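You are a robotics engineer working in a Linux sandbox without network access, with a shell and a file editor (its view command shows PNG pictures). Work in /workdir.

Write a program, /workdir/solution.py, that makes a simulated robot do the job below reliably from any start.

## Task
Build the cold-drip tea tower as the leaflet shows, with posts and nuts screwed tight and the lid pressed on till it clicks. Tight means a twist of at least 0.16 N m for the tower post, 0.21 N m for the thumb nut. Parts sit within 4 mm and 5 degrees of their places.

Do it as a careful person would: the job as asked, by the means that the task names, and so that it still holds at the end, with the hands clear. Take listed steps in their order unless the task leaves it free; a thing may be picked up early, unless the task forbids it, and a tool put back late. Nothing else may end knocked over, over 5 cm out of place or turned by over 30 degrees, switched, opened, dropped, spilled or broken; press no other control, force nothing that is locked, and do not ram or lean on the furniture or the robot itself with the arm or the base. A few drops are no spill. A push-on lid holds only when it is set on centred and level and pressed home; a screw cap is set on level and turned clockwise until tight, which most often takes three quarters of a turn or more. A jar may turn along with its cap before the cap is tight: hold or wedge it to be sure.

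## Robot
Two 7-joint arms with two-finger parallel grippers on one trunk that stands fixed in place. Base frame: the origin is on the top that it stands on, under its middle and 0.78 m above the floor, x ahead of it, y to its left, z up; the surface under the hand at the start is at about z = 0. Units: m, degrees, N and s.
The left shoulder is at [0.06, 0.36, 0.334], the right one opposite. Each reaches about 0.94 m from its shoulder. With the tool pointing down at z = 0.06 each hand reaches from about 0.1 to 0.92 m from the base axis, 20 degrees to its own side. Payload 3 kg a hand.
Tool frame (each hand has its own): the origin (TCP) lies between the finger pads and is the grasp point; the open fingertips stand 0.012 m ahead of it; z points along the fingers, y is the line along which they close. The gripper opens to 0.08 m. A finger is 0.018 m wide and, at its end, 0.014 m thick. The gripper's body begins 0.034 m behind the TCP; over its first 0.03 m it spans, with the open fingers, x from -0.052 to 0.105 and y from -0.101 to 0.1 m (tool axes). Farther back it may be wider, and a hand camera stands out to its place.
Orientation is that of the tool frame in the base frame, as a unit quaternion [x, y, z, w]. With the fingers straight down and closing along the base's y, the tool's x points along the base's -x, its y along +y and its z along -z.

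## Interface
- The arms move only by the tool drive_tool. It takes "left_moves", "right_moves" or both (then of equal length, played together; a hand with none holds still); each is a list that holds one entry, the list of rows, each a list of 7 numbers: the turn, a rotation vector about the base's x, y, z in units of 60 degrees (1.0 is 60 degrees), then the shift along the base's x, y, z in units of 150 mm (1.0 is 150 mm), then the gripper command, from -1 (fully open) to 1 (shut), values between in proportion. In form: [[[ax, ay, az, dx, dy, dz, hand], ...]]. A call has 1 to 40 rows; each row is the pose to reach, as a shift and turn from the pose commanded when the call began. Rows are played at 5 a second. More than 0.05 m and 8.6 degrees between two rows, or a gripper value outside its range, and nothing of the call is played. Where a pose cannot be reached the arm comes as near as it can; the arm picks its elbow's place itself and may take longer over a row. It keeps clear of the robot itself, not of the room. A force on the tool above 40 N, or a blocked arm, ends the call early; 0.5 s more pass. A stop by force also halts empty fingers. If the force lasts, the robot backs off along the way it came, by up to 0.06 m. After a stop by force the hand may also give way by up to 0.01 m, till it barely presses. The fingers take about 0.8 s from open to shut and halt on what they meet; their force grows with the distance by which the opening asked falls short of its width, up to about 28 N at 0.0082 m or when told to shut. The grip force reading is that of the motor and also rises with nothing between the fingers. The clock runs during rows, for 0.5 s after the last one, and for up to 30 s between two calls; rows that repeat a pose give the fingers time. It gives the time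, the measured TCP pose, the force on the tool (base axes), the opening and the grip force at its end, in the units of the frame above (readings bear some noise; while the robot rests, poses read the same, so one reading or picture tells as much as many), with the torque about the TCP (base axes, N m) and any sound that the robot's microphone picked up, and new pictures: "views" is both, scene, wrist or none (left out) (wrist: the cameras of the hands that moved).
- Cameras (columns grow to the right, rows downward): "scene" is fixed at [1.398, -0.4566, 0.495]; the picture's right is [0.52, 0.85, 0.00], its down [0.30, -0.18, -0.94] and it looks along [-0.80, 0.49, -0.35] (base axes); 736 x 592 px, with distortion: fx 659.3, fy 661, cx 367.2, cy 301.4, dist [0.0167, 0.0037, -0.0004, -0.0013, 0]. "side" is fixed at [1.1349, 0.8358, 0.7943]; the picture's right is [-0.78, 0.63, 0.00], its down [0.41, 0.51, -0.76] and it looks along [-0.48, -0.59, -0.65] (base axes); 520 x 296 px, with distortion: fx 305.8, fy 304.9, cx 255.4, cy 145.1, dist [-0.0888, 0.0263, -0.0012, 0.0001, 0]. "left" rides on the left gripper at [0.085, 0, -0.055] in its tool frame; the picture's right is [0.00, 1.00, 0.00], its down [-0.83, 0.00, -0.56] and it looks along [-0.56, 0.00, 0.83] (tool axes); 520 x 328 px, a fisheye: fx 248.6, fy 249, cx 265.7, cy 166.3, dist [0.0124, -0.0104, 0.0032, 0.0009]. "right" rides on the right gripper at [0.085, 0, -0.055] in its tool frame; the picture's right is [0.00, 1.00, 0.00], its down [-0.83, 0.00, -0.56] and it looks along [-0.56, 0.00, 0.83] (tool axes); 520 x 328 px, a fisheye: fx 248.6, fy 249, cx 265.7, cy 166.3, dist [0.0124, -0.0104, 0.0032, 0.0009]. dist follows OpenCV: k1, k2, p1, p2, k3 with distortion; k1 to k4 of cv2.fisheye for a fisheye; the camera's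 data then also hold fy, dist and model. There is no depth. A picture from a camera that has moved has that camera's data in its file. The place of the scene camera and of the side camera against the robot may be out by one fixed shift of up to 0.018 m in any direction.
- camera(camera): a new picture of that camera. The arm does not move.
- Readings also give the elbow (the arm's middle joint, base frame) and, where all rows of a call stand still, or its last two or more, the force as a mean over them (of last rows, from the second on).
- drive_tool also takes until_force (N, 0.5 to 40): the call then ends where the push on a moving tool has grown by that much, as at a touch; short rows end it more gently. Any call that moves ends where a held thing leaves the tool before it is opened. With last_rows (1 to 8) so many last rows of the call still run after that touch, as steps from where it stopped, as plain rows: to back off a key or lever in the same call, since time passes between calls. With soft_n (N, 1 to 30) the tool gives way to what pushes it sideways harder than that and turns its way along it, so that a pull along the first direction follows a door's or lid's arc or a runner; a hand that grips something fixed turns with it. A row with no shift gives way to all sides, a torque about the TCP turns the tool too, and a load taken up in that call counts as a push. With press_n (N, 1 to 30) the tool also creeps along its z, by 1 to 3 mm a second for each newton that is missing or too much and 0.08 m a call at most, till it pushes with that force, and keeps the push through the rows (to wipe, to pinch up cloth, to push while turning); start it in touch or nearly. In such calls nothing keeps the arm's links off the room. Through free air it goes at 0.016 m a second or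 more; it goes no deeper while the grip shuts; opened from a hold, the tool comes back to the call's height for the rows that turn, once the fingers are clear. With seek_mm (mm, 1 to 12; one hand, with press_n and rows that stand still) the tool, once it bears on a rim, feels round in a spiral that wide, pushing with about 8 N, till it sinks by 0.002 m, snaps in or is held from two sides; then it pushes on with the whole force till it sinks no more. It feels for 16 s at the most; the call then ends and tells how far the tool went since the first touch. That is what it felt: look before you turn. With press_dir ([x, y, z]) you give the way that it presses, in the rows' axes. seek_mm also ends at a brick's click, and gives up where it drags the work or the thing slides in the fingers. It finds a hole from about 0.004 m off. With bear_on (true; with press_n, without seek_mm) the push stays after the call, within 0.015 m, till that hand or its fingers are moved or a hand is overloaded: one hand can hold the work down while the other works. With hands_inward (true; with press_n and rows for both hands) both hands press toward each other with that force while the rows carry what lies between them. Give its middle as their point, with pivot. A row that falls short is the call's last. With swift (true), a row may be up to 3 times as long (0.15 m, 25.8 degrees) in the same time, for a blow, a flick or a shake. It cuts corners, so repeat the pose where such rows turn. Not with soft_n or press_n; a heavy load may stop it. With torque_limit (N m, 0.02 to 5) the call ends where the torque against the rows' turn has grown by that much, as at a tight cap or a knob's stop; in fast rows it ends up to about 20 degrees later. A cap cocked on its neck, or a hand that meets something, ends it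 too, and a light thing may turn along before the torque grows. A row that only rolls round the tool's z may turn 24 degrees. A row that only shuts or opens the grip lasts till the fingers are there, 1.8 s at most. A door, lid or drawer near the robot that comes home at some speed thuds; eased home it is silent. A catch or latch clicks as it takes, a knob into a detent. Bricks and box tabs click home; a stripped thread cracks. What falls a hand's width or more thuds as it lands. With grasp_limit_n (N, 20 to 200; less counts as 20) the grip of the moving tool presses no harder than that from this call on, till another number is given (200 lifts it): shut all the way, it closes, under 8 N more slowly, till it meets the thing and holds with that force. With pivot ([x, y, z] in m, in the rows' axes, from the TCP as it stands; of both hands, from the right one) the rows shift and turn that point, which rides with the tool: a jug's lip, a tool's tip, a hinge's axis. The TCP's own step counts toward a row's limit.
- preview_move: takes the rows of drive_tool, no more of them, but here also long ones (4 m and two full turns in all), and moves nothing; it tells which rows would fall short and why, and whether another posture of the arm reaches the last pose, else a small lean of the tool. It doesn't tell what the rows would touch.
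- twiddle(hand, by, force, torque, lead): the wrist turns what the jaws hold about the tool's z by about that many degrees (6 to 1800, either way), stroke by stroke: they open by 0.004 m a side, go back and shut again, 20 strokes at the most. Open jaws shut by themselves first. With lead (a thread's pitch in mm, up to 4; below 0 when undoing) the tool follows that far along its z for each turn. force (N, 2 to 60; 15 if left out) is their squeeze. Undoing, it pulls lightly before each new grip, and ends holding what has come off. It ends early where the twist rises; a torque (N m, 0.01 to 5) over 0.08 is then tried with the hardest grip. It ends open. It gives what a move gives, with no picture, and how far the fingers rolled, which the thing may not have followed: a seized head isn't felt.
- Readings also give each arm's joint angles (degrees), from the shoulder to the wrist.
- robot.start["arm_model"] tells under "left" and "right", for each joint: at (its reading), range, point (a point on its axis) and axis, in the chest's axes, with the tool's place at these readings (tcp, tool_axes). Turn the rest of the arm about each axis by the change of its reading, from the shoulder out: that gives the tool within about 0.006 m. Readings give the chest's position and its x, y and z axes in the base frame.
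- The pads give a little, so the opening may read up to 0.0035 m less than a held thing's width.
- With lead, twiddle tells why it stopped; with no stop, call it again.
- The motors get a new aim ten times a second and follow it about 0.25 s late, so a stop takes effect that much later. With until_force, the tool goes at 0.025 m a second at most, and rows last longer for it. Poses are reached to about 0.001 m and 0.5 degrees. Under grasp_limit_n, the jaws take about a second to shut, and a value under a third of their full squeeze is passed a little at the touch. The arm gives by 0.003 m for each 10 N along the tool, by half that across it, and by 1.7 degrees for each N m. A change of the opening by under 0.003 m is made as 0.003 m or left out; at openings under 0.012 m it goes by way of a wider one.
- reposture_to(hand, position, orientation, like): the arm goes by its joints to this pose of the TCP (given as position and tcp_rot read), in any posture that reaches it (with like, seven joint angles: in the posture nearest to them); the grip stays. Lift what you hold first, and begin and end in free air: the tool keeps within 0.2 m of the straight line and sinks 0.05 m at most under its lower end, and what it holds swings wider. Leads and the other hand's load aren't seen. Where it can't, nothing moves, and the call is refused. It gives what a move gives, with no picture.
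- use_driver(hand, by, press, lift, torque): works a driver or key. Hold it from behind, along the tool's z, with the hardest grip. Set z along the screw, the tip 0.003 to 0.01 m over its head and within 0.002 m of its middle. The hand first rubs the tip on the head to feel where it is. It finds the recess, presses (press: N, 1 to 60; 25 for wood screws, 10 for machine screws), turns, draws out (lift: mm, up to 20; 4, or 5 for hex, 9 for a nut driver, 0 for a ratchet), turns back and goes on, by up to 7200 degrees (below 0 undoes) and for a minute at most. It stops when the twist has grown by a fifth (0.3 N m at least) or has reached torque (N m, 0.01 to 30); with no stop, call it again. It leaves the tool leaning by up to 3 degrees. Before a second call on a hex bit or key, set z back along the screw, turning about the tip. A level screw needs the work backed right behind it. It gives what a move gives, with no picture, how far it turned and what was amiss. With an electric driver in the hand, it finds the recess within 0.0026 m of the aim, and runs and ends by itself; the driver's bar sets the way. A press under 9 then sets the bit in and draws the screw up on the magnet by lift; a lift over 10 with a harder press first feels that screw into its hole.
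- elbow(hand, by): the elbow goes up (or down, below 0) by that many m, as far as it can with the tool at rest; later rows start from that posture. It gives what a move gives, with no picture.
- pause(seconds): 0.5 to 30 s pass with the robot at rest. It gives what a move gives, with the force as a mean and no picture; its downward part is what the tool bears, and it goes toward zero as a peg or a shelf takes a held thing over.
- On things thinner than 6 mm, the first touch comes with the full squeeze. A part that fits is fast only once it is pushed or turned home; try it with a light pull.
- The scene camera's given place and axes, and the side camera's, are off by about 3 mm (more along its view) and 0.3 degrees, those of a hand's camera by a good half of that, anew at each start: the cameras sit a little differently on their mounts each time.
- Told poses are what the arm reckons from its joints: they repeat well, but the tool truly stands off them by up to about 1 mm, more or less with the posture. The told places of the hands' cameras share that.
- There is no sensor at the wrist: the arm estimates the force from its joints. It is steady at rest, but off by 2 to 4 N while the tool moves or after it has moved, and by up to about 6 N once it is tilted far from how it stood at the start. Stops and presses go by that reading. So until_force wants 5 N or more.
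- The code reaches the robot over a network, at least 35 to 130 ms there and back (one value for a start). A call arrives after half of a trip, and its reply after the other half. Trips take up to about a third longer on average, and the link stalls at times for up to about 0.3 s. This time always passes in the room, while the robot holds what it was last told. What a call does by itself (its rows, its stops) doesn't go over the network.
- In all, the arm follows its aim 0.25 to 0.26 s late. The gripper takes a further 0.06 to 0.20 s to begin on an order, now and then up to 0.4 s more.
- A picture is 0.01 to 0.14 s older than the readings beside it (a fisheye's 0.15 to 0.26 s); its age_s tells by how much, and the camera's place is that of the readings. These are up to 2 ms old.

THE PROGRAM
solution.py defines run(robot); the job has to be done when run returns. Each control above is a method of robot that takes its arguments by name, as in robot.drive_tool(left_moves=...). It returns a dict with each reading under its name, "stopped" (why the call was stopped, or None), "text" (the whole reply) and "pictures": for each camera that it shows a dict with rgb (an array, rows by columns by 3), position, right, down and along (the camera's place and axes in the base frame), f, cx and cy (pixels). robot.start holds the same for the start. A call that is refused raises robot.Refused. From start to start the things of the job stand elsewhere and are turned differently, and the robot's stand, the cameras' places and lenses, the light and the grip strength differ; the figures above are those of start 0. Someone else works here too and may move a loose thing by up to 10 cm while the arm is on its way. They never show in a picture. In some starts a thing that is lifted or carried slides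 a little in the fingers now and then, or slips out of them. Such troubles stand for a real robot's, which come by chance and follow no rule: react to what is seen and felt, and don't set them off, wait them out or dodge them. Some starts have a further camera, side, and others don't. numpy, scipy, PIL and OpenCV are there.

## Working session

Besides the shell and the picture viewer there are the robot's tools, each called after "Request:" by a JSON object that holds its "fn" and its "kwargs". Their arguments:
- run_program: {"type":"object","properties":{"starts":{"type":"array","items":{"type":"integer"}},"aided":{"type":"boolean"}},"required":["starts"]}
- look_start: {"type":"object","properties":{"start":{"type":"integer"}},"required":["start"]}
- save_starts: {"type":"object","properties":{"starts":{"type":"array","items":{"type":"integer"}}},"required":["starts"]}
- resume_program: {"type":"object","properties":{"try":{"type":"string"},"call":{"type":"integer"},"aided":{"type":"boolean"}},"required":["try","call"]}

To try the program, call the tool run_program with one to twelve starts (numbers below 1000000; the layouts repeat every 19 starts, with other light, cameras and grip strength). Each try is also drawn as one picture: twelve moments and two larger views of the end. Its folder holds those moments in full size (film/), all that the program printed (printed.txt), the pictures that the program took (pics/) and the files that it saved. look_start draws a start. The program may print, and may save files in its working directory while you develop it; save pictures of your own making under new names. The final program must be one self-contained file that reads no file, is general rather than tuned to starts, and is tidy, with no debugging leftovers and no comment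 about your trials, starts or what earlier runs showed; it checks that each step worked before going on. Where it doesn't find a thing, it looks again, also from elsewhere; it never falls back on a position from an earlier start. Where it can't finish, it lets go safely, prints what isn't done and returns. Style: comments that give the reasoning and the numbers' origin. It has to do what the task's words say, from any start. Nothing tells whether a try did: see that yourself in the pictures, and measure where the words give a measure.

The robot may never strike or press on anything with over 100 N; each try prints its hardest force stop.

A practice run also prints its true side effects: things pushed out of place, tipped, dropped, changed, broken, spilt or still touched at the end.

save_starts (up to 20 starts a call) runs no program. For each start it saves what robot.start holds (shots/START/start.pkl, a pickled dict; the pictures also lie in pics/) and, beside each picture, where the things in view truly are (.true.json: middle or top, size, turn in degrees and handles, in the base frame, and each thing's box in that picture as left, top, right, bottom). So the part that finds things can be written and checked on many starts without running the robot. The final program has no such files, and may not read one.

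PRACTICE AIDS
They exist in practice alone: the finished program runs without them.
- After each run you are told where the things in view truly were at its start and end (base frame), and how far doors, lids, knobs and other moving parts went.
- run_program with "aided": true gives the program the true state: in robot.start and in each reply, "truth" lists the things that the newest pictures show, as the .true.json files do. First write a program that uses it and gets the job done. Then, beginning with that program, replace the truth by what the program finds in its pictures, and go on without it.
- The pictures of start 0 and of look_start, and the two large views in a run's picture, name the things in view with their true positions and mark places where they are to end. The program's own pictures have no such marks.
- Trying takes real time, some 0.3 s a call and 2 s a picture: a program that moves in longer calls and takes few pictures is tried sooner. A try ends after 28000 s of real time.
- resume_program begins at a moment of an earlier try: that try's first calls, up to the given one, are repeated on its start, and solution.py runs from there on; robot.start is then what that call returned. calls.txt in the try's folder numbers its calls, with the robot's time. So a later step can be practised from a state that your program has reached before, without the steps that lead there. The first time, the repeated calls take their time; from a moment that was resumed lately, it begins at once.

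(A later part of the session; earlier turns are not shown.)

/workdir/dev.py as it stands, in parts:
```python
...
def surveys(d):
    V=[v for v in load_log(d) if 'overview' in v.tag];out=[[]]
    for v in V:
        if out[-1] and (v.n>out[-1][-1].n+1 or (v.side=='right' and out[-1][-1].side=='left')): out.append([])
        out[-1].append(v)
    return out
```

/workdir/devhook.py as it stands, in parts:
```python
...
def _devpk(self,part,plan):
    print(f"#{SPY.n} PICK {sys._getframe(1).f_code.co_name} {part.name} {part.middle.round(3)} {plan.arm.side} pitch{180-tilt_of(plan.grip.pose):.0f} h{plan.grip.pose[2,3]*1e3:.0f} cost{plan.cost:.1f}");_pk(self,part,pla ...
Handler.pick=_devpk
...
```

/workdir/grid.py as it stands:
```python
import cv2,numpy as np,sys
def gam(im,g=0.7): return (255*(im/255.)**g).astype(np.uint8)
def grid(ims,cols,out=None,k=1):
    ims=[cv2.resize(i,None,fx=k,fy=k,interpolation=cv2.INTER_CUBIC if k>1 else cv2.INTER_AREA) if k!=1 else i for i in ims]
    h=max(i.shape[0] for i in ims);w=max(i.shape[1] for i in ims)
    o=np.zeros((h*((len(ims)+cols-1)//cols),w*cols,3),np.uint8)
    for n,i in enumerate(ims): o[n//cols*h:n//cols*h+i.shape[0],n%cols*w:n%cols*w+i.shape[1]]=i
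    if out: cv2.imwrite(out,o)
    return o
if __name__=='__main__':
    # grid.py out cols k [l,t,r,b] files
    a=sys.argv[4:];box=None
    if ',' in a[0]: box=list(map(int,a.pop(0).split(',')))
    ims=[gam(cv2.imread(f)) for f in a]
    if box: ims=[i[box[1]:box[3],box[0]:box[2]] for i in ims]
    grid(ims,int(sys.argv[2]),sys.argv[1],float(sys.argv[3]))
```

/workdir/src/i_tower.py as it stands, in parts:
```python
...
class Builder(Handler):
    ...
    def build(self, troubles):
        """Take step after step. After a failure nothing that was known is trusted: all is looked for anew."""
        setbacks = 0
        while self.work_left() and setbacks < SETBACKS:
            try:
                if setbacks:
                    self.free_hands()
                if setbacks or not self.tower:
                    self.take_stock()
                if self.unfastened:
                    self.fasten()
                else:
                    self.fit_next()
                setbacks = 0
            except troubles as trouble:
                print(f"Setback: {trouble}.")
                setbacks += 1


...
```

```bash
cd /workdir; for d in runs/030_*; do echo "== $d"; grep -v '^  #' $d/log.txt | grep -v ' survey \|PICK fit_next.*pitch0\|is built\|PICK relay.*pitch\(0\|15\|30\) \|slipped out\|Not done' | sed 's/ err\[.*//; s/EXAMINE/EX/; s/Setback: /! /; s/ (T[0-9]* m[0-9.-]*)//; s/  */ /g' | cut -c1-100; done
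```

```text
== runs/030_start100
#51 PICK _chaospick tower post [ 0.549 -0.283 0.113] right pitch0 h193 cost2.9
#74 PICK _chaospick thumb nut [0.592 0.287 0.008] left pitch0 h15 cost2.2
#96 PICK _chaospick thumb nut [0.798 0.31 0.008] left pitch0 h15 cost2.1
#115 PICK _chaospick tank lid [ 0.768 -0.23 0.015] right pitch15 h32 cost2.1
! the tank lid is not where it was.
#162 EX tank lid [ 0.673 -0.246 0.015] T0 m0.66 -> T1 m0.64
#162 PICK _chaospick tank lid [ 0.673 -0.247 0.015] right pitch15 h32 cost2.5
#183 PICK _chaospick tower post [0.526 0.076 0.111] right pitch0 h193 cost2.9
#196 CHAOS tower post at [0.614 0.066 0.26 ]
#233 EX tower post [0.653 0.481 0.011] T94 m0.28 -> T72 m0.26
#242 EX tower post [0.687 0.45 0.09 ] T124 m0.24 -> T72 m0.24
#251 EX tower post [0.577 0.048 0.129] T22 m0.23 -> T72 m0.34
#261 EX tower post [0.647 0.052 0.126] T38 m0.06 -> T54 m0.22
#261 PICK _chaospick tower post [0.579 0.015 0.067] left pitch90 h115 cost5.9
! the tower post is not where it was.
#304 EX tower post [0.695 0.445 0.04 ] T88 m0.32 -> T91 m0.20
#313 EX tower post [0.571 0.008 0.082] T54 m0.31 -> T54 m0.33
#323 EX tower post [0.649 0.485 0.097] T37 m0.25 -> T109 m0.21
#331 EX tower post [0.648 0.078 0.106] T54 m0.13 -> T90 m0.23
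#331 PICK _chaospick tower post [ 0.553 -0.227 0.114] right pitch0 h193 cost3.0
#427 PICK _chaospick tower post [0.571 0.009 0.082] left pitch0 h193 cost7.2
! the tower post is not where it was.
#476 EX tower post [0.573 0.011 0.085] T58 m0.40 -> T59 m0.61
#476 PICK _chaospick tower post [0.573 0.011 0.086] right pitch55 h154 cost3.4
#498 PICK _chaospick tower post [ 0.44 -0.034 0.111] left pitch0 h193 cost2.9
#593 PICK _chaospick tea carafe [ 0.696 -0.049 0.032] right pitch0 h58 cost2.1
#617 PICK _chaospick steel funnel [ 0.707 -0.13 0.014] right pitch0 h28 cost1.8
#667 EX steel funnel [ 0.63 -0.187 0.013] T0 m0.69 -> T179 m0.60
#667 PICK _chaospick steel funnel [ 0.63 -0.186 0.013] right pitch180 h12 cost1.9
#699 PICK _chaospick steel funnel [ 0.678 -0.1 0.013] right pitch0 h28 cost1.8
#715 CHAOS steel funnel at [0.639 0.126 0.298]
#755 EX steel funnel [ 0.65 -0.587 0.013] T0 m0.33 -> T50 m0.19
#765 EX steel funnel [0.631 0.139 0.065] T7 m0.35 -> T2 m0.60
#765 PICK _chaospick steel funnel [0.633 0.141 0.063] left pitch0 h28 cost1.5
! the steel funnel is not seen in the fingers.
While putting a part aside, the steel funnel is not seen in the fingers.
#825 EX steel funnel [ 0.649 -0.585 0.013] T0 m0.29 -> T32 m0.19
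#835 EX steel funnel [0.637 0.126 0.07 ] T8 m0.41 -> T9 m0.57
#835 PICK _chaospick steel funnel [0.637 0.125 0.066] right pitch0 h28 cost3.3
! the right hand did not get where it was sent: None.
While putting a part aside, the steel funnel cannot be set down as it sits in the fingers.
== runs/030_start101
#49 PICK _chaospick thumb nut [0.694 0.294 0.008] left pitch0 h15 cost2.4
#68 PICK _chaospick tank lid [ 0.785 -0.135 0.016] right pitch15 h32 cost1.9
#90 PICK _chaospick tower post [ 0.566 -0.148 0.115] right pitch0 h193 cost2.9
#185 PICK _chaospick tower post [ 0.571 -0.203 0.115] left pitch0 h193 cost3.3
#197 CHAOS tower post at [ 0.571 -0.202 0.258]
#240 EX tower post [ 0.6 -0.135 0.047] T90 m0.32 -> T90 m0.45
#240 PICK _chaospick tower post [ 0.609 -0.111 0.045] left pitch70 h152 cost4.9
#263 PICK _chaospick tower post [0.688 0.29 0.111] left pitch0 h193 cost2.9
#365 PICK _chaospick tea carafe [0.716 0.199 0.032] left pitch0 h58 cost2.1
#387 PICK _chaospick steel funnel [ 0.666 -0.24 0.016] right pitch0 h28 cost2.0
#410 PICK _chaospick pale shelf [0.745 0.444 0.017] left pitch0 h15 cost4.0
#439 PICK _chaospick leaf chamber [ 0.561 -0.078 0.048] right pitch0 h56 cost1.1
#454 CHAOS leaf chamber at [ 0.585 -0.01 0.237]
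#492 EX leaf chamber [0.393 0.673 0.036] T0 m0.25 -> T54 m0.24
#500 EX leaf chamber [0.288 0.827 0.044] T128 m0.42 -> T44 m0.12
#511 EX leaf chamber [ 0.72 -0.025 0.025] T62 m0.34 -> T82 m0.42
#521 EX leaf chamber [0.276 0.764 0.025] T51 m0.31 -> T86 m0.10
#531 EX leaf chamber [0.538 0.209 0.122] T87 m0.07 -> T88 m0.13
! no hand can get the leaf chamber to its place.
#573 EX leaf chamber [ 0.709 -0.012 0.027] T90 m0.35 -> T90 m0.44
#583 PICK _chaospick leaf chamber [ 0.709 -0.012 0.027] right pitch80 h50 cost11.3
#614 PICK _chaospick filter stone [ 0.692 -0.089 0.019] right pitch0 h42 cost1.7
#628 CHAOS filter stone at [0.653 0.048 0.236]
#668 EX filter stone [0.565 0.21 0.157] T161 m0.45 -> T142 m0.54
#677 EX water tank [0.699 0.138 0.03 ] T90 m0.63 -> T90 m0.76
#677 PICK _chaospick filter stone [0.544 0.221 0.155] right pitch145 h3 cost1.8
! the filter stone is not where it was.
#719 EX filter stone [0.347 0.732 0.029] T52 m0.37 -> T110 m0.20
#728 EX filter stone [0.548 0.203 0.162] T161 m0.34 -> T138 m0.47
#728 PICK _chaospick filter stone [0.564 0.193 0.156] right pitch145 h3 cost1.6
! the filter stone is not where it was.
#773 EX filter stone [0.562 0.206 0.16 ] T169 m0.39 -> T143 m0.54
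#773 PICK _chaospick filter stone [0.543 0.22 0.155] right pitch145 h3 cost1.8
! the filter stone is not where it was.
== runs/030_start102
#52 PICK _chaospick thumb nut [0.637 0.33 0.008] left pitch0 h15 cost2.3
#71 PICK _chaospick thumb nut [0.707 0.099 0.008] left pitch0 h15 cost3.0
#91 PICK _chaospick tank lid [ 0.783 -0.239 0.015] right pitch0 h29 cost2.2
#113 PICK _chaospick tower post [ 0.55 -0.202 0.114] right pitch0 h193 cost2.9
#209 PICK _chaospick tower post [ 0.555 -0.147 0.114] left pitch0 h193 cost2.9
#253 PICK _chaospick tower post [ 0.556 -0.147 0.114] left pitch0 h193 cost2.9
#346 PICK _chaospick tea carafe [ 0.571 -0.306 0.031] right pitch0 h58 cost2.2
#368 PICK _chaospick steel funnel [0.436 0.086 0.014] left pitch0 h28 cost1.9
#392 PICK _chaospick pale shelf [0.664 0.523 0.018] left pitch0 h18 cost3.9
#419 PICK _chaospick leaf chamber [ 0.737 -0.12 0.037] right pitch0 h56 cost1.1
#434 CHAOS leaf chamber at [ 0.704 -0.004 0.284]
#471 EX leaf chamber [0.445 0.476 0.036] T0 m0.22 -> T51 m0.17
#483 EX leaf chamber [0.721 0.028 0.027] T89 m0.54 -> T90 m0.60
#494 EX filter stone [ 0.768 -0.009 0.018] T0 m0.69 -> T0 m0.69
#494 PICK _chaospick leaf chamber [0.721 0.027 0.027] right pitch120 h30 cost3.3
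#526 PICK _chaospick leaf chamber [ 0.561 -0.078 0.048] right pitch0 h56 cost1.1
#550 PICK _chaospick filter stone [ 0.768 -0.009 0.018] right pitch0 h42 cost3.4
#571 PICK _chaospick drip spreader [0.808 0.007 0.009] left pitch15 h20 cost3.0
#595 PICK _chaospick dark shelf [0.586 0.481 0.018] left pitch0 h15 cost0.5
#609 CHAOS dark shelf at [0.613 0.226 0.288]
#653 EX dark shelf [0.732 0.214 0.006] T0 m0.85 -> T0 m0.85
! no hand can get the dark shelf to its place.
! no hand can get the dark shelf to its place.
! no hand can get the dark shelf to its place.
== runs/030_start104
#50 PICK _chaospick tower post [ 0.448 -0.232 0.115] right pitch0 h193 cost3.4
#146 PICK _chaospick tower post [ 0.449 -0.287 0.115] right pitch0 h193 cost3.5
#241 PICK _chaospick tea carafe [ 0.536 -0.066 0.032] right pitch0 h42 cost3.3
#256 CHAOS tea carafe at [0.53 0.087 0.241]
#298 EX tea carafe [0.53 0.091 0.052] T13 m0.40 -> T168 m0.72
#298 PICK _chaospick tea carafe [0.531 0.093 0.054] right pitch180 h10 cost3.6
#333 PICK _chaospick tea carafe [ 0.6 -0.056 0.031] right pitch0 h58 cost1.8
#368 PICK _chaospick steel funnel [ 0.61 -0.229 0.016] right pitch0 h28 cost1.9
#382 CHAOS steel funnel at [ 0.611 -0.121 0.236]
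#421 EX steel funnel [ 0.525 -0.055 0.012] T0 m0.65 -> T180 m0.74
#421 PICK _chaospick steel funnel [ 0.525 -0.053 0.014] right pitch180 h12 cost4.7
#453 PICK _chaospick steel funnel [ 0.592 -0.12 0.014] right pitch0 h28 cost1.9
! the steel funnel does not go into its place.
#575 PICK _chaospick steel funnel [ 0.591 -0.12 0.014] right pitch0 h28 cost1.9
! the steel funnel does not go into its place.
#696 PICK _chaospick steel funnel [ 0.6 -0.24 0.015] right pitch0 h28 cost1.9
! the steel funnel does not go into its place.
== runs/030_start95
#59 EX leaf chamber [0.396 0.526 0.036] T0 m0.29 -> T52 m0.23
#67 EX leaf chamber [0.588 0.089 0.028] T45 m0.68 -> T46 m0.73
#67 PICK _chaospick leaf chamber [0.588 0.089 0.028] left pitch20 h64 cost2.1
#86 PICK _chaospick thumb nut [0.713 0.355 0.008] left pitch0 h15 cost2.2
! the thumb nut is not where it was.
#131 EX thumb nut [0.731 0.454 0.008] T0 m0.64 -> T0 m0.75
#131 PICK _chaospick thumb nut [0.683 0.232 0.008] left pitch15 h17 cost2.9
#150 PICK _chaospick tank lid [ 0.713 -0.1 0.016] right pitch15 h32 cost2.2
#172 PICK _chaospick tower post [ 0.52 -0.105 0.115] right pitch0 h193 cost3.0
#267 PICK _chaospick tower post [ 0.52 -0.16 0.115] left pitch0 h193 cost2.9
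#361 PICK _chaospick tea carafe [0.692 0.027 0.032] left pitch0 h58 cost1.8
#383 PICK _chaospick steel funnel [ 0.667 -0.207 0.015] right pitch0 h28 cost2.3
#396 CHAOS steel funnel at [ 0.667 -0.207 0.088]
#434 EX steel funnel [ 0.65 -0.227 0.014] T0 m0.57 -> T46 m0.76
#434 PICK _chaospick steel funnel [ 0.65 -0.219 0.02 ] right pitch0 h28 cost3.8
#455 PICK _chaospick pale shelf [0.665 0.593 0.014] left pitch0 h20 cost4.8
#484 PICK _chaospick leaf chamber [ 0.52 -0.035 0.049] left pitch0 h64 cost0.6
#498 CHAOS leaf chamber at [0.542 0.017 0.34 ]
#538 EX leaf chamber [0.397 0.526 0.036] T0 m0.26 -> T52 m0.25
#549 EX leaf chamber [0.558 0.21 0.138] T74 m0.13 -> T96 m0.14
#588 EX leaf chamber [0.58 0.213 0.137] T78 m0.18 -> T65 m0.12
! the leaf chamber is not where it was.
#636 EX leaf chamber [0.221 0.595 0.036] T0 m0.26 -> T76 m0.25
#646 EX leaf chamber [0.561 0.241 0.155] T76 m0.08 -> T59 m0.11
#684 EX leaf chamber [0.397 0.525 0.036] T0 m0.26 -> T53 m0.23
#695 EX leaf chamber [0.558 0.21 0.139] T74 m0.13 -> T96 m0.13
! the leaf chamber is not where it was.
#744 EX leaf chamber [0.394 0.53 0.036] T0 m0.28 -> T51 m0.25
#754 EX leaf chamber [0.58 0.213 0.138] T78 m0.18 -> T65 m0.12
#789 EX leaf chamber [0.219 0.59 0.036] T0 m0.27 -> T71 m0.25
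#799 EX leaf chamber [0.561 0.241 0.154] T76 m0.09 -> T91 m0.10
! the leaf chamber is not where it was.
== runs/030_start96
#59 EX water tank [ 0.577 -0.073 0.049] T15 m0.22 -> T105 m0.27
#97 EX water tank [ 0.574 -0.073 0.03 ] T92 m0.42 -> T90 m0.51
#97 PICK _chaospick thumb nut [0.626 0.036 0.008] right pitch15 h17 cost2.5
#117 PICK _chaospick tower post [ 0.471 -0.255 0.114] right pitch0 h193 cost3.2
#222 PICK _chaospick tower post [ 0.471 -0.31 0.114] right pitch0 h193 cost3.3
#336 PICK _chaospick tea carafe [ 0.655 -0.069 0.032] right pitch0 h58 cost2.4
#361 PICK _chaospick steel funnel [ 0.566 -0.21 0.017] right pitch0 h28 cost2.0
! the steel funnel is not where it was.
#403 EX steel funnel [ 0.571 -0.287 0.014] T0 m0.80 -> T0 m0.72
#412 EX water tank [ 0.576 -0.073 0.029] T91 m0.39 -> T90 m0.65
#412 PICK _chaospick steel funnel [ 0.57 -0.288 0.013] right pitch0 h28 cost1.8
#433 PICK _chaospick pale shelf [0.625 0.354 0.018] left pitch0 h15 cost4.0
#462 PICK _chaospick leaf chamber [ 0.471 -0.185 0.049] right pitch0 h56 cost1.2
#485 PICK _chaospick filter stone [ 0.607 -0.368 0.018] right pitch0 h42 cost1.5
#505 PICK _chaospick drip spreader [ 0.481 -0.445 0.01 ] right pitch0 h20 cost1.3
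#519 CHAOS drip spreader at [ 0.568 -0.066 0.266]
#559 EX drip spreader [0.669 0.19 0.01 ] T0 m0.83 -> T0 m0.83
#568 EX water tank [ 0.588 -0.203 0.029] T88 m0.52 -> T90 m0.65
#568 PICK _chaospick drip spreader [0.669 0.19 0.009] left pitch0 h20 cost2.0
#590 PICK _chaospick dark shelf [0.474 0.312 0.014] left pitch12 h13 cost1.6
#604 CHAOS dark shelf at [0.513 0.199 0.296]
#644 EX dark shelf [0.428 0.467 0.014] T5 m0.78 -> T4 m0.75
#644 PICK _chaospick dark shelf [0.428 0.468 0.013] left pitch0 h15 cost1.6
#669 PICK _chaospick thumb nut [ 0.641 -0.28 0.007] right pitch0 h15 cost1.9
#683 CHAOS thumb nut at [ 0.555 -0.06 0.264]
#722 EX thumb nut [ 0.659 -0.095 0.007] T0 m0.77 -> T180 m0.68
#722 PICK _chaospick thumb nut [ 0.659 -0.095 0.008] right pitch180 h1 cost2.0
#757 PICK _chaospick thumb nut [ 0.712 -0.005 0.008] left pitch0 h15 cost2.5
#900 PICK _chaospick thumb nut [ 0.36 -0.082 0.008] left pitch0 h15 cost1.4
#915 CHAOS thumb nut at [0.483 0.093 0.276]
#955 EX thumb nut [0.5 0.085 0.236] T24 m0.70 -> T23 m0.75
#955 PICK _chaospick thumb nut [0.5 0.085 0.236] right pitch0 h15 cost2.5
#1078 PICK _chaospick water tank [ 0.588 -0.203 0.029] right pitch50 h96 cost5.3
#1108 PICK _chaospick tank lid [ 0.68 -0.19 0.016] right pitch0 h29 cost1.6
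== runs/030_start97
#53 PICK _chaospick filter stone [ 0.674 -0.17 0.019] right pitch30 h36 cost2.3
#74 PICK _chaospick thumb nut [0.704 0.364 0.007] left pitch0 h15 cost2.3
#96 PICK _chaospick thumb nut [0.764 0.223 0.007] left pitch0 h15 cost2.3
#115 PICK _chaospick tower post [ 0.577 -0.202 0.115] right pitch0 h193 cost3.1
#129 CHAOS tower post at [ 0.635 -0.082 0.399]
#171 EX tower post [0.678 0.536 0.092] T37 m0.23 -> T95 m0.33
#181 EX tower post [ 0.599 -0.056 0.081] T109 m0.23 -> T128 m0.19
#190 EX tower post [0.645 0.135 0.12 ] T37 m0.14 -> T74 m0.23
#190 PICK _chaospick tower post [ 0.573 -0.147 0.115] right pitch0 h193 cost3.1
! no hand can get the tower post to its place.
#324 EX tower post [0.696 0.536 0.064] T107 m0.27 -> T91 m0.23
#332 EX tower post [0.662 0.269 0.094] T51 m0.16 -> T91 m0.16
#371 EX tower post [ 0.609 -0.105 0.072] T111 m0.22 -> T91 m0.23
#381 EX tower post [0.659 0.271 0.105] T54 m0.18 -> T126 m0.18
! the tower post is not where it was.
#432 EX tower post [0.613 0.05 0.022] T84 m0.56 -> T86 m0.65
! no hand can get the tower post to its place.
! no hand can get the tower post to its place.
== runs/030_start98
#51 PICK _chaospick tower post [ 0.621 -0.349 0.115] right pitch0 h193 cost2.9
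#73 PICK _chaospick steel funnel [0.798 0.05 0.013] left pitch15 h28 cost1.9
#123 EX steel funnel [0.807 0.056 0.013] T0 m0.73 -> T0 m0.80
#123 PICK _chaospick tower post [ 0.626 -0.294 0.114] right pitch0 h193 cost3.0
#144 PICK _chaospick steel funnel [0.807 0.056 0.013] left pitch15 h28 cost1.4
#166 PICK _chaospick thumb nut [0.725 0.219 0.007] left pitch0 h15 cost2.2
! the thumb nut is not where it was.
#209 EX thumb nut [0.773 0.163 0.007] T0 m0.72 -> T0 m0.83
#209 PICK _chaospick thumb nut [0.772 0.163 0.008] left pitch0 h15 cost2.1
#228 PICK _chaospick tank lid [ 0.819 -0.086 0.015] right pitch15 h32 cost4.3
#251 PICK _chaospick tower post [0.561 0.047 0.11 ] right pitch0 h193 cost2.9
#264 CHAOS tower post at [0.585 0.036 0.255]
#305 EX tower post [0.56 0.036 0.11 ] T0 m0.70 -> T0 m0.67
#305 PICK _chaospick tower post [ 0.507 -0.16 0.111] right pitch0 h193 cost3.0
#403 PICK _chaospick tower post [0.561 0.036 0.11 ] left pitch0 h193 cost2.9
#417 CHAOS tower post at [0.59 0.069 0.256]
#459 EX tower post [0.574 0.075 0.111] T0 m0.64 -> T0 m0.67
#459 PICK _chaospick tower post [0.575 0.076 0.11 ] left pitch0 h193 cost2.9
#564 PICK _chaospick tea carafe [ 0.73 -0.08 0.031] right pitch0 h58 cost2.4
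#589 PICK _chaospick steel funnel [0.522 0.28 0.014] left pitch0 h28 cost1.8
#613 PICK _chaospick pale shelf [0.768 0.496 0.006] left pitch0 h18 cost3.8
#640 PICK _chaospick leaf chamber [ 0.742 -0.355 0.036] right pitch0 h56 cost1.0
#663 PICK _chaospick filter stone [ 0.769 -0.172 0.018] right pitch0 h42 cost1.6
#684 PICK _chaospick drip spreader [ 0.83 -0.291 0.009] right pitch0 h20 cost1.4
#732 EX drip spreader [ 0.83 -0.291 0.009] T0 m0.82 -> T0 m0.81
#732 PICK _chaospick drip spreader [ 0.83 -0.291 0.01 ] right pitch0 h20 cost1.4
#743 CHAOS drip spreader at [ 0.83 -0.292 0.081]
#783 EX drip spreader [ 0.826 -0.293 0.009] T0 m0.80 -> T0 m0.80
#783 PICK _chaospick drip spreader [ 0.826 -0.293 0.009] right pitch0 h20 cost1.3
#812 PICK _chaospick dark shelf [0.607 0.411 0.018] left pitch0 h15 cost0.5
#839 PICK _chaospick thumb nut [0.759 0.32 0.008] left pitch0 h15 cost1.6
#850 CHAOS thumb nut at [0.759 0.32 0.075]
#890 EX thumb nut [0.721 0.29 0.007] T0 m0.57 -> T179 m0.70
#890 PICK _chaospick thumb nut [0.722 0.29 0.008] left pitch180 h1 cost1.7
#922 PICK _chaospick thumb nut [0.647 0.243 0.007] left pitch0 h15 cost2.1
#1030 PICK _chaospick thumb nut [0.518 0.28 0.007] left pitch0 h15 cost1.7
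#1151 PICK _chaospick water tank [ 0.524 -0.072 0.052] right pitch0 h84 cost1.3
#1163 CHAOS water tank at [ 0.523 -0.072 0.144]
#1203 EX water tank [ 0.551 -0.105 0.035] T60 m0.65 -> T63 m0.72
#1212 PICK _chaospick water tank [ 0.551 -0.105 0.037] right pitch50 h96 cost7.1
#1244 PICK _chaospick tank lid [ 0.434 -0.001 0.015] left pitch0 h29 cost1.9
#1259 CHAOS tank lid at [0.53 0.011 0.351]
#1303 EX tank lid [ 0.526 -0.006 0.015] T0 m0.80 -> T2 m0.83
#1303 PICK _chaospick tank lid [ 0.525 -0.006 0.015] right pitch0 h29 cost2.2
```

```bash
cd /workdir && sed -i 's/sys._getframe(1).f_code.co_name} {part.name} {part.middle/sys._getframe(1+("_chaospick" in globals())).f_code.co_name} {part.name} {part.middle/; s/_getframe(1+("_chaospick" in globals()))/_getframe(1+(CHAOS_ON in globals()))/' devhook.py && echo "CHAOS_ON='_chaospick'" >> devhook.py; grep -h 'EXAMINE tea' runs/030_start104/log.txt; grep -h 'v8[0-9] .*carafe\|v9[0-9] .*carafe' runs/030_start104/log.txt | cut -c1-120| sed -n '1,20p' | awk 'NR%2'; sed -n '/^#765 EX/,$p' runs/030_start100/log.txt | grep -v survey | cut -c1-140 | head -24
python3 - <<'E'
from dev import *
for run,ns in(('030_start97',None),('030_start100',None)):
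    for S in surveys(run)[1:]:
        T={(t['name'],tuple(np.round(t['centre'],3)),t['tilt']) for v in S for t in v.truth if t['name'] in('tower post','steel funnel','tea carafe') and (t['tilt']>3 or S[0].n>180)}
        print(run,S[0].n,[(a[-6:],[float(x) for x in b],c) for a,b,c in T if a!='tower post' or c>3])
E
```

```text
#298 EXAMINE tea carafe [0.53  0.091 0.052] T13 m0.40 -> T168 m0.72 (T12 m0.70) err[ 0.2 -0.   3.4] trueT11
  #326 v80 hold tea carafe m0.53 slip[ 0.7 -0.4  0.4] piv[-0.3 -0.2 -0. ] err[ 0.3 -0.4 -5. ] trueT179 
  #331 v82 hold tea carafe m0.58 slip[ 0.  -0.1  0.2] piv[-0.   0.8 -0. ] err[-0.3 -0.6 -5. ] trueT179 
  #341 v84 pick tea carafe m0.50/0.22 d[ 0.9  0.6 -0.6] T0.0 err[-1.7 -0.5 -0.7] trueT180 
  #346 v85 hold tea carafe m0.54 slip[-2.8 -0.1  6.2] piv[0. 0. 0.] err[-0.4  0.1 -6.8] trueT180 
  #352 v87 hold tea carafe m0.54 slip[-0.2  0.2 -0. ] piv[ 0.  -0.5 -0. ] err[ 0.5  0.7 -6.1] trueT179 
  #358 v89 seen_in tea carafe m0.52/0.30 d[ 3.5  2.3 -0.5] T1.1 err[ 3.3  1.4 -2.9] trueT175 
#765 EXAMINE steel funnel [0.631 0.139 0.065] T7 m0.35 -> T2 m0.60 (T148 m0.41) err[ 34.5 -27.4  16.7] trueT73
#765 PICK _chaospick steel funnel [0.633 0.141 0.063] left pitch0 h28 cost1.5
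  #768 v246 pick steel funnel m0.61/0.36 d[-3.5 -4.9 -2.8] T4.0 err[ 31.5 -32.1  13.9] trueT73 
  #770 v247 pick steel funnel m0.57/0.27 d[ 2.2 -3.5 -1.8] T0.8 err[ 32.8 -35.5  12.1] trueT73 
  #770 v247 pick steel funnel m0.58/0.29 d[0.1 2.  1.4] T0.8 err[ 33.  -33.5  13.5] trueT73 
  #775 v248 hold steel funnel m0.52 slip[-1.9 -0.   0.1] piv[ 0.1 -0.4  0. ] err[ 23.4 -37.7  85.3] trueT0 
  #778 v249 hold steel funnel m0.52 slip[ 0. -0.  0.] piv[0. 0. 0.] err[-95.8 373.7 254.1] trueT0 FAIL
Setback: the steel funnel is not seen in the fingers.
  #779 v250 hold steel funnel m0.52 slip[ 0. -0.  0.] piv[0. 0. 0.] err[-95.8 373.7 254.2] trueT0 FAIL
While putting a part aside, the steel funnel is not seen in the fingers.
#825 EXAMINE steel funnel [ 0.649 -0.585  0.013] T0 m0.29 -> T32 m0.19 (T70 m0.15) err[  35.5 -751.8  -25. ] trueT89
#835 EXAMINE steel funnel [0.637 0.126 0.07 ] T8 m0.41 -> T9 m0.57 (T150 m0.35) err[ 18.7 -37.6  23.4] trueT89
#835 PICK _chaospick steel funnel [0.637 0.125 0.066] right pitch0 h28 cost3.3
  #840 v273 pick steel funnel m0.47/0.33 d[ 1.5 -0.8  1.3] T8.5 err[ 20.4 -38.5  24.7] trueT89 
  #842 v274 pick steel funnel m0.42/0.28 d[-3.1  2.7  2.9] T11.0 err[ 16.9 -35.3  27.5] trueT89 
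  #842 v274 pick steel funnel m0.41/0.29 d[ 0.2 -0.4  0.4] T11.0 err[ 17.2 -35.7  27.9] trueT89 
  #847 v275 hold steel funnel m0.45 slip[ 0.3  0.4 -0.1] piv[ 0.  -0.2 -0. ] err[ 38.2 -62.2  96.3] trueT0 
  #850 v276 hold steel funnel m0.42 slip[ 2.4 -0.4 11.6] piv[  0.  -51.9  -0. ] err[  69.2 -338.9  208.4] trueT0 
  #852 v277 hold steel funnel m0.60 slip[1.4 0.2 0.1] piv[-0.  -6.5 -0. ] err[  80.9 -343.3   13.8] trueT0 
  #854 v278 hold steel funnel m0.50 slip[ 0.9 -0.4 -0.9] piv[0.  1.1 0. ] err[  79.5 -342.1   15.8] trueT0 
Setback: the right hand did not get where it was sent: None.
  #856 v279 hold steel funnel m0.66 slip[ 4.7  0.4 -1.8] piv[-0.   1.7 -0. ] err[  79.5 -338.    11.5] trueT0 
  #859 v280 hold steel funnel m0.63 slip[ 0.8 -0.  -0.1] piv[-0.   0.6 -0. ] err[ -44.7 -590.4   54.5] trueT0 
  #861 v281 hold steel funnel m0.59 slip[ 4.2  0.2 -1.3] piv[ 0.  -2.6  0. ] err[ -43.4 -587.9    8.5] trueT0 
030_start97 43 []
030_start97 85 []
030_start97 106 []
030_start97 133 [('r post', [0.614, 0.05, 0.022], 84)]
030_start97 151 [('r post', [0.614, 0.05, 0.022], 84)]
030_start100 42 []
030_start100 69 [('r post', [0.575, 0.011, 0.087], 59)]
030_start100 99 [('r post', [0.575, 0.011, 0.087], 59)]
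030_start100 147 [('r post', [0.574, 0.011, 0.086], 59)]
030_start100 196 [('funnel', [0.63, -0.186, 0.014], 180), ('carafe', [0.633, 0.14, 0.046], 0)]
030_start100 224 [('carafe', [0.632, 0.139, 0.046], 0), ('funnel', [0.598, 0.168, 0.046], 73)]
030_start100 251 [('carafe', [0.636, 0.126, 0.052], 1), ('funnel', [0.618, 0.163, 0.043], 89)]
```

```bash
cd /workdir && grep -h 'EXAMINE' runs/0{2[2-9],30}_*/log.txt | grep 'T1[5-8][0-9] m' | sed 's/.*EXAMINE //; s/ \[.*->//; s/err\[.*\]//' | sort | awk '{print $2,$3,$4,$5,$6,$7}' | column -c 200; cat src/c_vision.py
```

```text
# ---------------------------------------------------------------- pictures

def sample(image, pixels):
    """The image's values at pixel positions of any shape (..., 2)."""
    flat = pixels.reshape(-1, 2).astype(np.float32)
    rows = -(-len(flat) // 4096)        # remap takes at most 32767 columns
    if not rows:
        return np.zeros(pixels.shape[:-1] + image.shape[2:], image.dtype)
    where = np.resize(flat, (rows, min(len(flat), 4096), 2))
    values = cv2.remap(image, where, None, cv2.INTER_LINEAR)
    return values.reshape(-1, *image.shape[2:])[:len(flat)].reshape(pixels.shape[:-1] + image.shape[2:])


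def edge_field(image, faint):
    """Each pixel's edge direction as (cos, sin) of twice its angle, so that its sign drops out.

    The length goes to 1 for edges clearly stronger than faint, which makes the field
    indifferent to the light; against clutter a template scores about 0.
    """
    gx = cv2.Sobel(image, cv2.CV_32F, 1, 0, scale=1 / 8)
    gy = cv2.Sobel(image, cv2.CV_32F, 0, 1, scale=1 / 8)
    ones = np.ones(3, np.float32)
    xx, xy, yy = (gx * gx) @ ones, (gx * gy) @ ones, (gy * gy) @ ones
    return np.dstack([xx - yy, 2 * xy]) / (xx + yy + faint ** 2)[..., None]


def doubled(normals):
    x, y = normals[..., 0], normals[..., 1]
    return np.stack([x * x - y * y, 2 * x * y], -1)


class View:
    """A hand camera's picture, with where it was taken from."""
    FAINT = 3.0     # grey levels per pixel: about three times the gradient of the grain
    CONE = 62       # the fisheye's picture ends this far from its axis

    def __init__(self, picture, tool, opening, mount, load=None):
        self.tool = tool
        self.load, self.load_then = load, copy(load)
        self.hand = Thing(Shape("hand", boxes=hand_boxes(opening)[:FINGER_BOXES + 1]), tool)
        self.told = frame(picture["position"], [picture["right"], picture["down"], picture["along"]])
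        self.mount = mount      # this camera's correction, shared by all of its views
        self.focal = np.array([picture["f"], picture.get("fy", picture["f"])])
        self.centre = np.array([picture["cx"], picture["cy"]])
        self.bend = np.append(np.asarray(picture["dist"])[::-1], 1.0)
        self.image = cv2.GaussianBlur(picture["rgb"].astype(np.float32), (0, 0), 0.6)
        self.edges = edge_field(self.image, self.FAINT * np.sqrt(3))

    def paper(self):
        """This view in black and white: white where it is pale, with the print wiped off."""
        view = copy(self)
        pale = cv2.morphologyEx(np.float32(showing(self.image, "glass") > 0.3), cv2.MORPH_CLOSE, np.ones((9, 9)))
        view.image = np.dstack([100 * cv2.GaussianBlur(pale, (0, 0), 1)] * 3)
        view.edges = edge_field(view.image, self.FAINT * np.sqrt(3))
        return view

    def blurred(self, point, width):
        """This view with its edges spread by that width at a point, so that rough guesses score too."""
        view = copy(self)
        view.edges = cv2.GaussianBlur(self.edges, (0, 0), width * self.focal[0] / np.linalg.norm(point - self.eye))
        return view

    @property
    def pose(self):
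        return self.told @ self.mount

    @property
    def eye(self):
        return self.pose[:3, 3]

    def project(self, points):
        pose = self.pose
        local = (points - pose[:3, 3]) @ pose[:3, :3]
        aside = np.hypot(local[..., 0], local[..., 1]) + 1e-12
        angle = np.minimum(np.arctan2(aside, local[..., 2]), 1.5)
        scale = angle * np.polyval(self.bend, angle ** 2) / aside
        return local[..., :2] * scale[..., None] * self.focal + self.centre

    def within(self, pixels):
        size = np.array(self.image.shape[1::-1])
        aside = np.linalg.norm((pixels - self.centre) / self.focal, axis=-1)
        return ((pixels > 3) & (pixels < size - 4)).all(-1) & (aside < np.radians(self.CONE))

    def shows(self, points, screens=()):
        """Which points are in the picture and behind neither the hand nor one of the screens."""
        shown = self.within(self.project(points)) & ~self.hand.hides(points, self.eye, grow=0.0015)
        for screen in screens:
            shown &= ~(self.load_then if screen is self.load else screen).hides(points, self.eye)
        return shown

    @cached_property
    def open_area(self):
        """1 where the picture shows the room, 0 on the hand and outside the lens's circle."""
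        rows, columns = self.image.shape[:2]
        area = self.within(np.dstack(np.meshgrid(np.arange(columns), np.arange(rows)))).astype(np.uint8)
        for low, high, _ in self.hand.shape.boxes:
            for y in np.linspace(low[1], high[1], 9)[:-1]:     # in slices, as the lens bends lines
                corners = lattice((low[0], high[0]), (y, y + (high[1] - low[1]) / 8), (low[2], high[2]))
                outline = self.project(apply(self.tool, corners)).astype(np.int32)
                cv2.fillConvexPoly(area, cv2.convexHull(outline), 0)
        return cv2.erode(area, np.ones((9, 9))).astype(np.float32)

    def outline(self, things, screens=(), spacing=3.0):
        """The things' visible edge points, about spacing pixels apart, and their normals in the picture."""
        points, tangents = [], []
        for thing in things:
            step = spacing * np.linalg.norm(thing.middle - self.eye) / self.focal[0]
            spots, along = thing.shape.edges(apply(inverse(thing.pose), self.eye), step)
            spots = apply(thing.pose, spots)
            shown = self.shows(spots, [s for s in (*things, *screens) if s is not thing])
            points.append(spots[shown])
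            tangents.append(along[shown] @ thing.pose[:3, :3].T)
        points, tangents = np.concatenate(points), np.concatenate(tangents)
        along = unit(self.project(points + 1e-4 * tangents) - self.project(points))
        return points, along[:, ::-1] * (1, -1)

    def nearest_edges(self, points, normals, reach):
        """For each point, how many pixels along its normal the likeliest edge lies, and how clear it is."""
        steps = np.arange(-np.ceil(reach) - 1.5, np.ceil(reach) + 1.6, 0.5)
        across = self.project(points)[:, None] + steps[:, None] * normals[:, None]
        beside = (normals[:, ::-1] * (1, -1))[:, None]
        profile = sum(sample(self.image, across + k * beside) for k in (-1, 0, 1)) / 3
        slope = np.linalg.norm(profile[:, 2:] - profile[:, :-2], axis=-1) / np.sqrt(3)
        before, at, after, steps = slope[:, :-2], slope[:, 1:-1], slope[:, 2:], steps[2:-2]
        clear = at ** 2 / (at ** 2 + (1.5 * self.FAINT) ** 2) * ((at >= before) & (at > after))
        best = np.arange(len(points)), np.argmax(clear * np.exp(-(steps / reach) ** 2), 1)
        bow = np.minimum(before[best] + after[best] - 2 * at[best], -1e-6)
        return steps[best[1]] + np.clip((before[best] - after[best]) / bow, -1, 1) / 4, clear[best]

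    def pull(self, points, normals):
        """Pixels along the normals for each metre that the points move along x, y and z."""
        here = self.project(points)
        return np.stack([((self.project(points + 1e-5 * axis) - here) * normals).sum(1) / 1e-5
                         for axis in (EX, EY, EZ)], 1)


# ---------------------------------------------------------------- fitting models to pictures

# How far a pose may be expected to be off: along x, y, z (m) and about them (degrees).
# The 0.7 mm in height allows for the arm's own error of up to 1 mm.
STANDING = np.array([0.02, 0.02, 0.0007, 0.05, 0.05, 10])
LOOSE = np.array([0.02, 0.02, 0.02, 15, 15, 15])
EDGE_NOISE = 1.0        # pixels; more than a single edge's scatter, as neighbours err alike


def edge_equations(view, points, normals, about, reach):
    """Weighted rows of (pixels per shift and per degree about a point) = (pixels missing)."""
    miss, clear = view.nearest_edges(points, normals, reach)
    pull = view.pull(points, normals)
    rows = np.hstack([pull, np.radians(np.cross(points - about, pull))])
    weight = np.sqrt(clear) / (1 + (2.5 * miss / reach) ** 2) / EDGE_NOISE
    return rows * weight[:, None], miss * weight


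def fit(things, views, slack, screens=(), reaches=(5, 4, 3, 2, 1.5), about=None):
    """Move the things, as one rigid body, till their edges lie on those in the views.

    slack is a vector like STANDING, or a 6 x n matrix whose columns are the likely motions.
    """
    modes = np.diag(slack) if np.ndim(slack) == 1 else slack
    about = things[0].middle if about is None else about
    used = np.zeros(modes.shape[1])
    for reach in reaches:
        outlines = [(view, *view.outline(things, screens)) for view in views]
        moved = np.eye(4)
        for _ in range(2):
            rows, miss = map(np.concatenate, zip(*(
                edge_equations(view, apply(moved, points), normals, about, reach)
                for view, points, normals in outlines)))
            rows = rows @ modes
            change = np.linalg.solve(rows.T @ rows + np.eye(len(used)), rows.T @ miss - used)
            used += change
            step = modes @ change
            moved = shift(*step[:3]) @ turn(step[3:], about) @ moved
            about = about + step[:3]
        for thing in things:
            thing.pose = moved @ thing.pose


def calibrate(things, views):
    """Correct one camera's mount, from its views of standing things from several sides.

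    A camera that sits off its place shows a thing off to another side for each turn of the
    hand, whereas the thing stays put; that it stands on the table gives the camera's height.
    """
    mount = views[0].mount
    slack = np.array([0.002, 0.002, 0.003, 0.2, 0.2, 0.2])      # the mounts' stated scatter
    used = np.append(mount[:3, 3], turn_between(np.eye(4), mount)) / slack
    for reach in (5, 4, 3, 2, 2, 1.5, 1.5):
        normal, wanted = np.eye(6), -used
        for thing in things:
            fit([thing], views, STANDING, things, reaches=(reach,))
            own, camera, miss = [np.eye(6)], [np.zeros((6, 6))], [-np.eye(6)[2] * thing.pose[2, 3] / STANDING[2]]
            for view in views:
                rows, missing = edge_equations(view, *view.outline([thing], things), thing.middle, reach)
                turns = rows[:, 3:] + np.radians(np.cross(thing.middle - view.eye, rows[:, :3]))
                own.append(rows * STANDING)
                camera.append(-np.hstack([rows[:, :3] @ view.pose[:3, :3], turns @ view.pose[:3, :3]]) * slack)
                miss.append(missing)
            own, camera, miss = map(np.concatenate, (own, camera, miss))
            camera -= own @ np.linalg.lstsq(own, camera)[0]     # leave out what moving the thing explains
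            normal += camera.T @ camera
            wanted = wanted + camera.T @ miss
        used = used + np.linalg.solve(normal, wanted)
        mount[:] = shift(*(used * slack)[:3]) @ turn((used * slack)[3:])


def agreement(things, views, shifts=np.zeros((1, 3)), screens=(), spacing=3.0):
    """For each shift of the things, the share of their outline that the views bear out."""
    total, count = np.zeros(len(shifts)), 10      # a few points alone prove nothing
    for view in views:
        points, normals = view.outline(things, screens, spacing)
        found = sample(view.edges, view.project(points + shifts[:, None]))
        total += np.einsum("spk,pk->s", found, doubled(normals))
        count += len(points)
    return total / count


def slide(things, views, shifts, screens=()):
    """Move the things by that one of the shifts which agrees best; gives the agreement."""
    scores = agreement(things, views, shifts, screens, spacing=5.0)
    for thing in things:
        thing.pose = shift(*shifts[np.argmax(scores)]) @ thing.pose
    return scores.max()


def level_shifts(reach, step):
    side = spaced(-reach, reach, step)
    return lattice(side, side, [0.0])


def colours(thing, views, screens=()):
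    """The median colour that the views show on each of the thing's materials."""
    found = {}
    for stuff, patch in thing.shape.patches.items():
        points = apply(thing.pose, patch)
        seen = np.concatenate([sample(view.image, view.project(points[view.shows(points, (thing, *screens))]))
                               for view in views])
        if len(seen) >= 5 * len(views):
            found[stuff] = np.median(seen, 0)
    return found


# Each material's log(red / green) and log(blue / green) in the hand cameras, and the
# difference that counts as half a match: about twice what light and colour cast make.
TINTS = {"wood": ((0.28, -0.70), (0.20, 0.40)), "red wood": ((0.54, -0.50), (0.22, 0.35)),
         "light wood": ((0.10, -0.46), (0.20, 0.30)), "brass": ((0.25, -1.30), (0.30, 0.60)),
         "glass": ((-0.08, -0.22), (0.20, 0.30)), "steel": ((0.0, -0.22), (0.25, 0.35)),
         "white": ((0.02, -0.22), (0.20, 0.30))}
# Agreements: clutter gives about 0.1, a look-alike or a wrong way up 0.2 to 0.4, the thing itself 0.4 to 0.8.
SEEN, LIKELY, SURE = 0.22, 0.32, 0.44


def likeness(colour, stuff):
    middle, spread = TINTS[stuff]
    tint = np.log((colour[..., ::2] + 2) / (colour[..., 1:2] + 2))
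    return 1 / (1 + (((tint - middle) / spread) ** 2).sum(-1) ** 2)


def showing(colour, stuff):
    """1 where a material shows; the dark table has no tint to go by."""
    return likeness(colour, stuff) * np.clip(colour[..., 1] / 50, 0, 1)bash: column: command not found
```

```bash
cd /workdir; grep -h 'EXAMINE' runs/0{2[2-9],30}_*/log.txt | grep 'T1[5-8][0-9] m' | sed 's/.*EXAMINE //; s/ \[.*->//; s/err\[.*\]//' | sort | awk '{printf "%s %s %s %s %s %s; ", $2,$3,$4,$5,$6,$7}' | sed 's/m0//g'
```

```text
spreader T0 .80 (T160 .46) trueT0; spreader T0 .81 (T160 .47) trueT0; spreader T0 .83 (T173 .57) trueT0; spreader T0 .83 (T176 .62) trueT0; stone T110 .20 (T151 .16) trueT115; stone T138 .47 (T179 .37) trueT115; stone T142 .54 (T176 .44) trueT115; stone T143 .54 (T175 .40) trueT115; chamber T65 .12 (T167 .06) trueT82; funnel T0 .72 (T171 .34) trueT0; funnel T0 .75 (T165 .40) trueT0; funnel T0 .80 (T163 .42) trueT0; funnel T1 .83 (T150 .54) trueT0; funnel T179 .60 (T17 .24) trueT180; funnel T180 .74 (T19 .40) trueT180; funnel T9 .57 (T150 .35) trueT89; lid T0 .46 (T178 .19) trueT0; lid T0 .76 (T177 .30) trueT0; lid T1 .64 (T174 .28) trueT0; lid T1 .76 (T177 .32) trueT0; carafe T0 .84 (T180 .74) trueT0; carafe T168 .72 (T12 .70) trueT11; nut T0 .75 (T179 .48) trueT0; nut T0 .83 (T180 .51) trueT0; nut T0 .84 (T180 .55) trueT0; nut T1 .56 (T178 .46) trueT0; nut T1 .81 (T180 .51) trueT0; nut T179 .70 (T2 .57) trueT180; nut T179 .71 (T6 .61) trueT180; nut T180 .68 (T0 .54) trueT180; nut T180 .73 (T11 .54) trueT180; nut T23 .75 (T157 .53) trueT23; post T0 .67 (T161 .27) trueT0; post T0 .67 (T180 .25) trueT0; post T91 .16 (T158 .12) trueT0; 
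```

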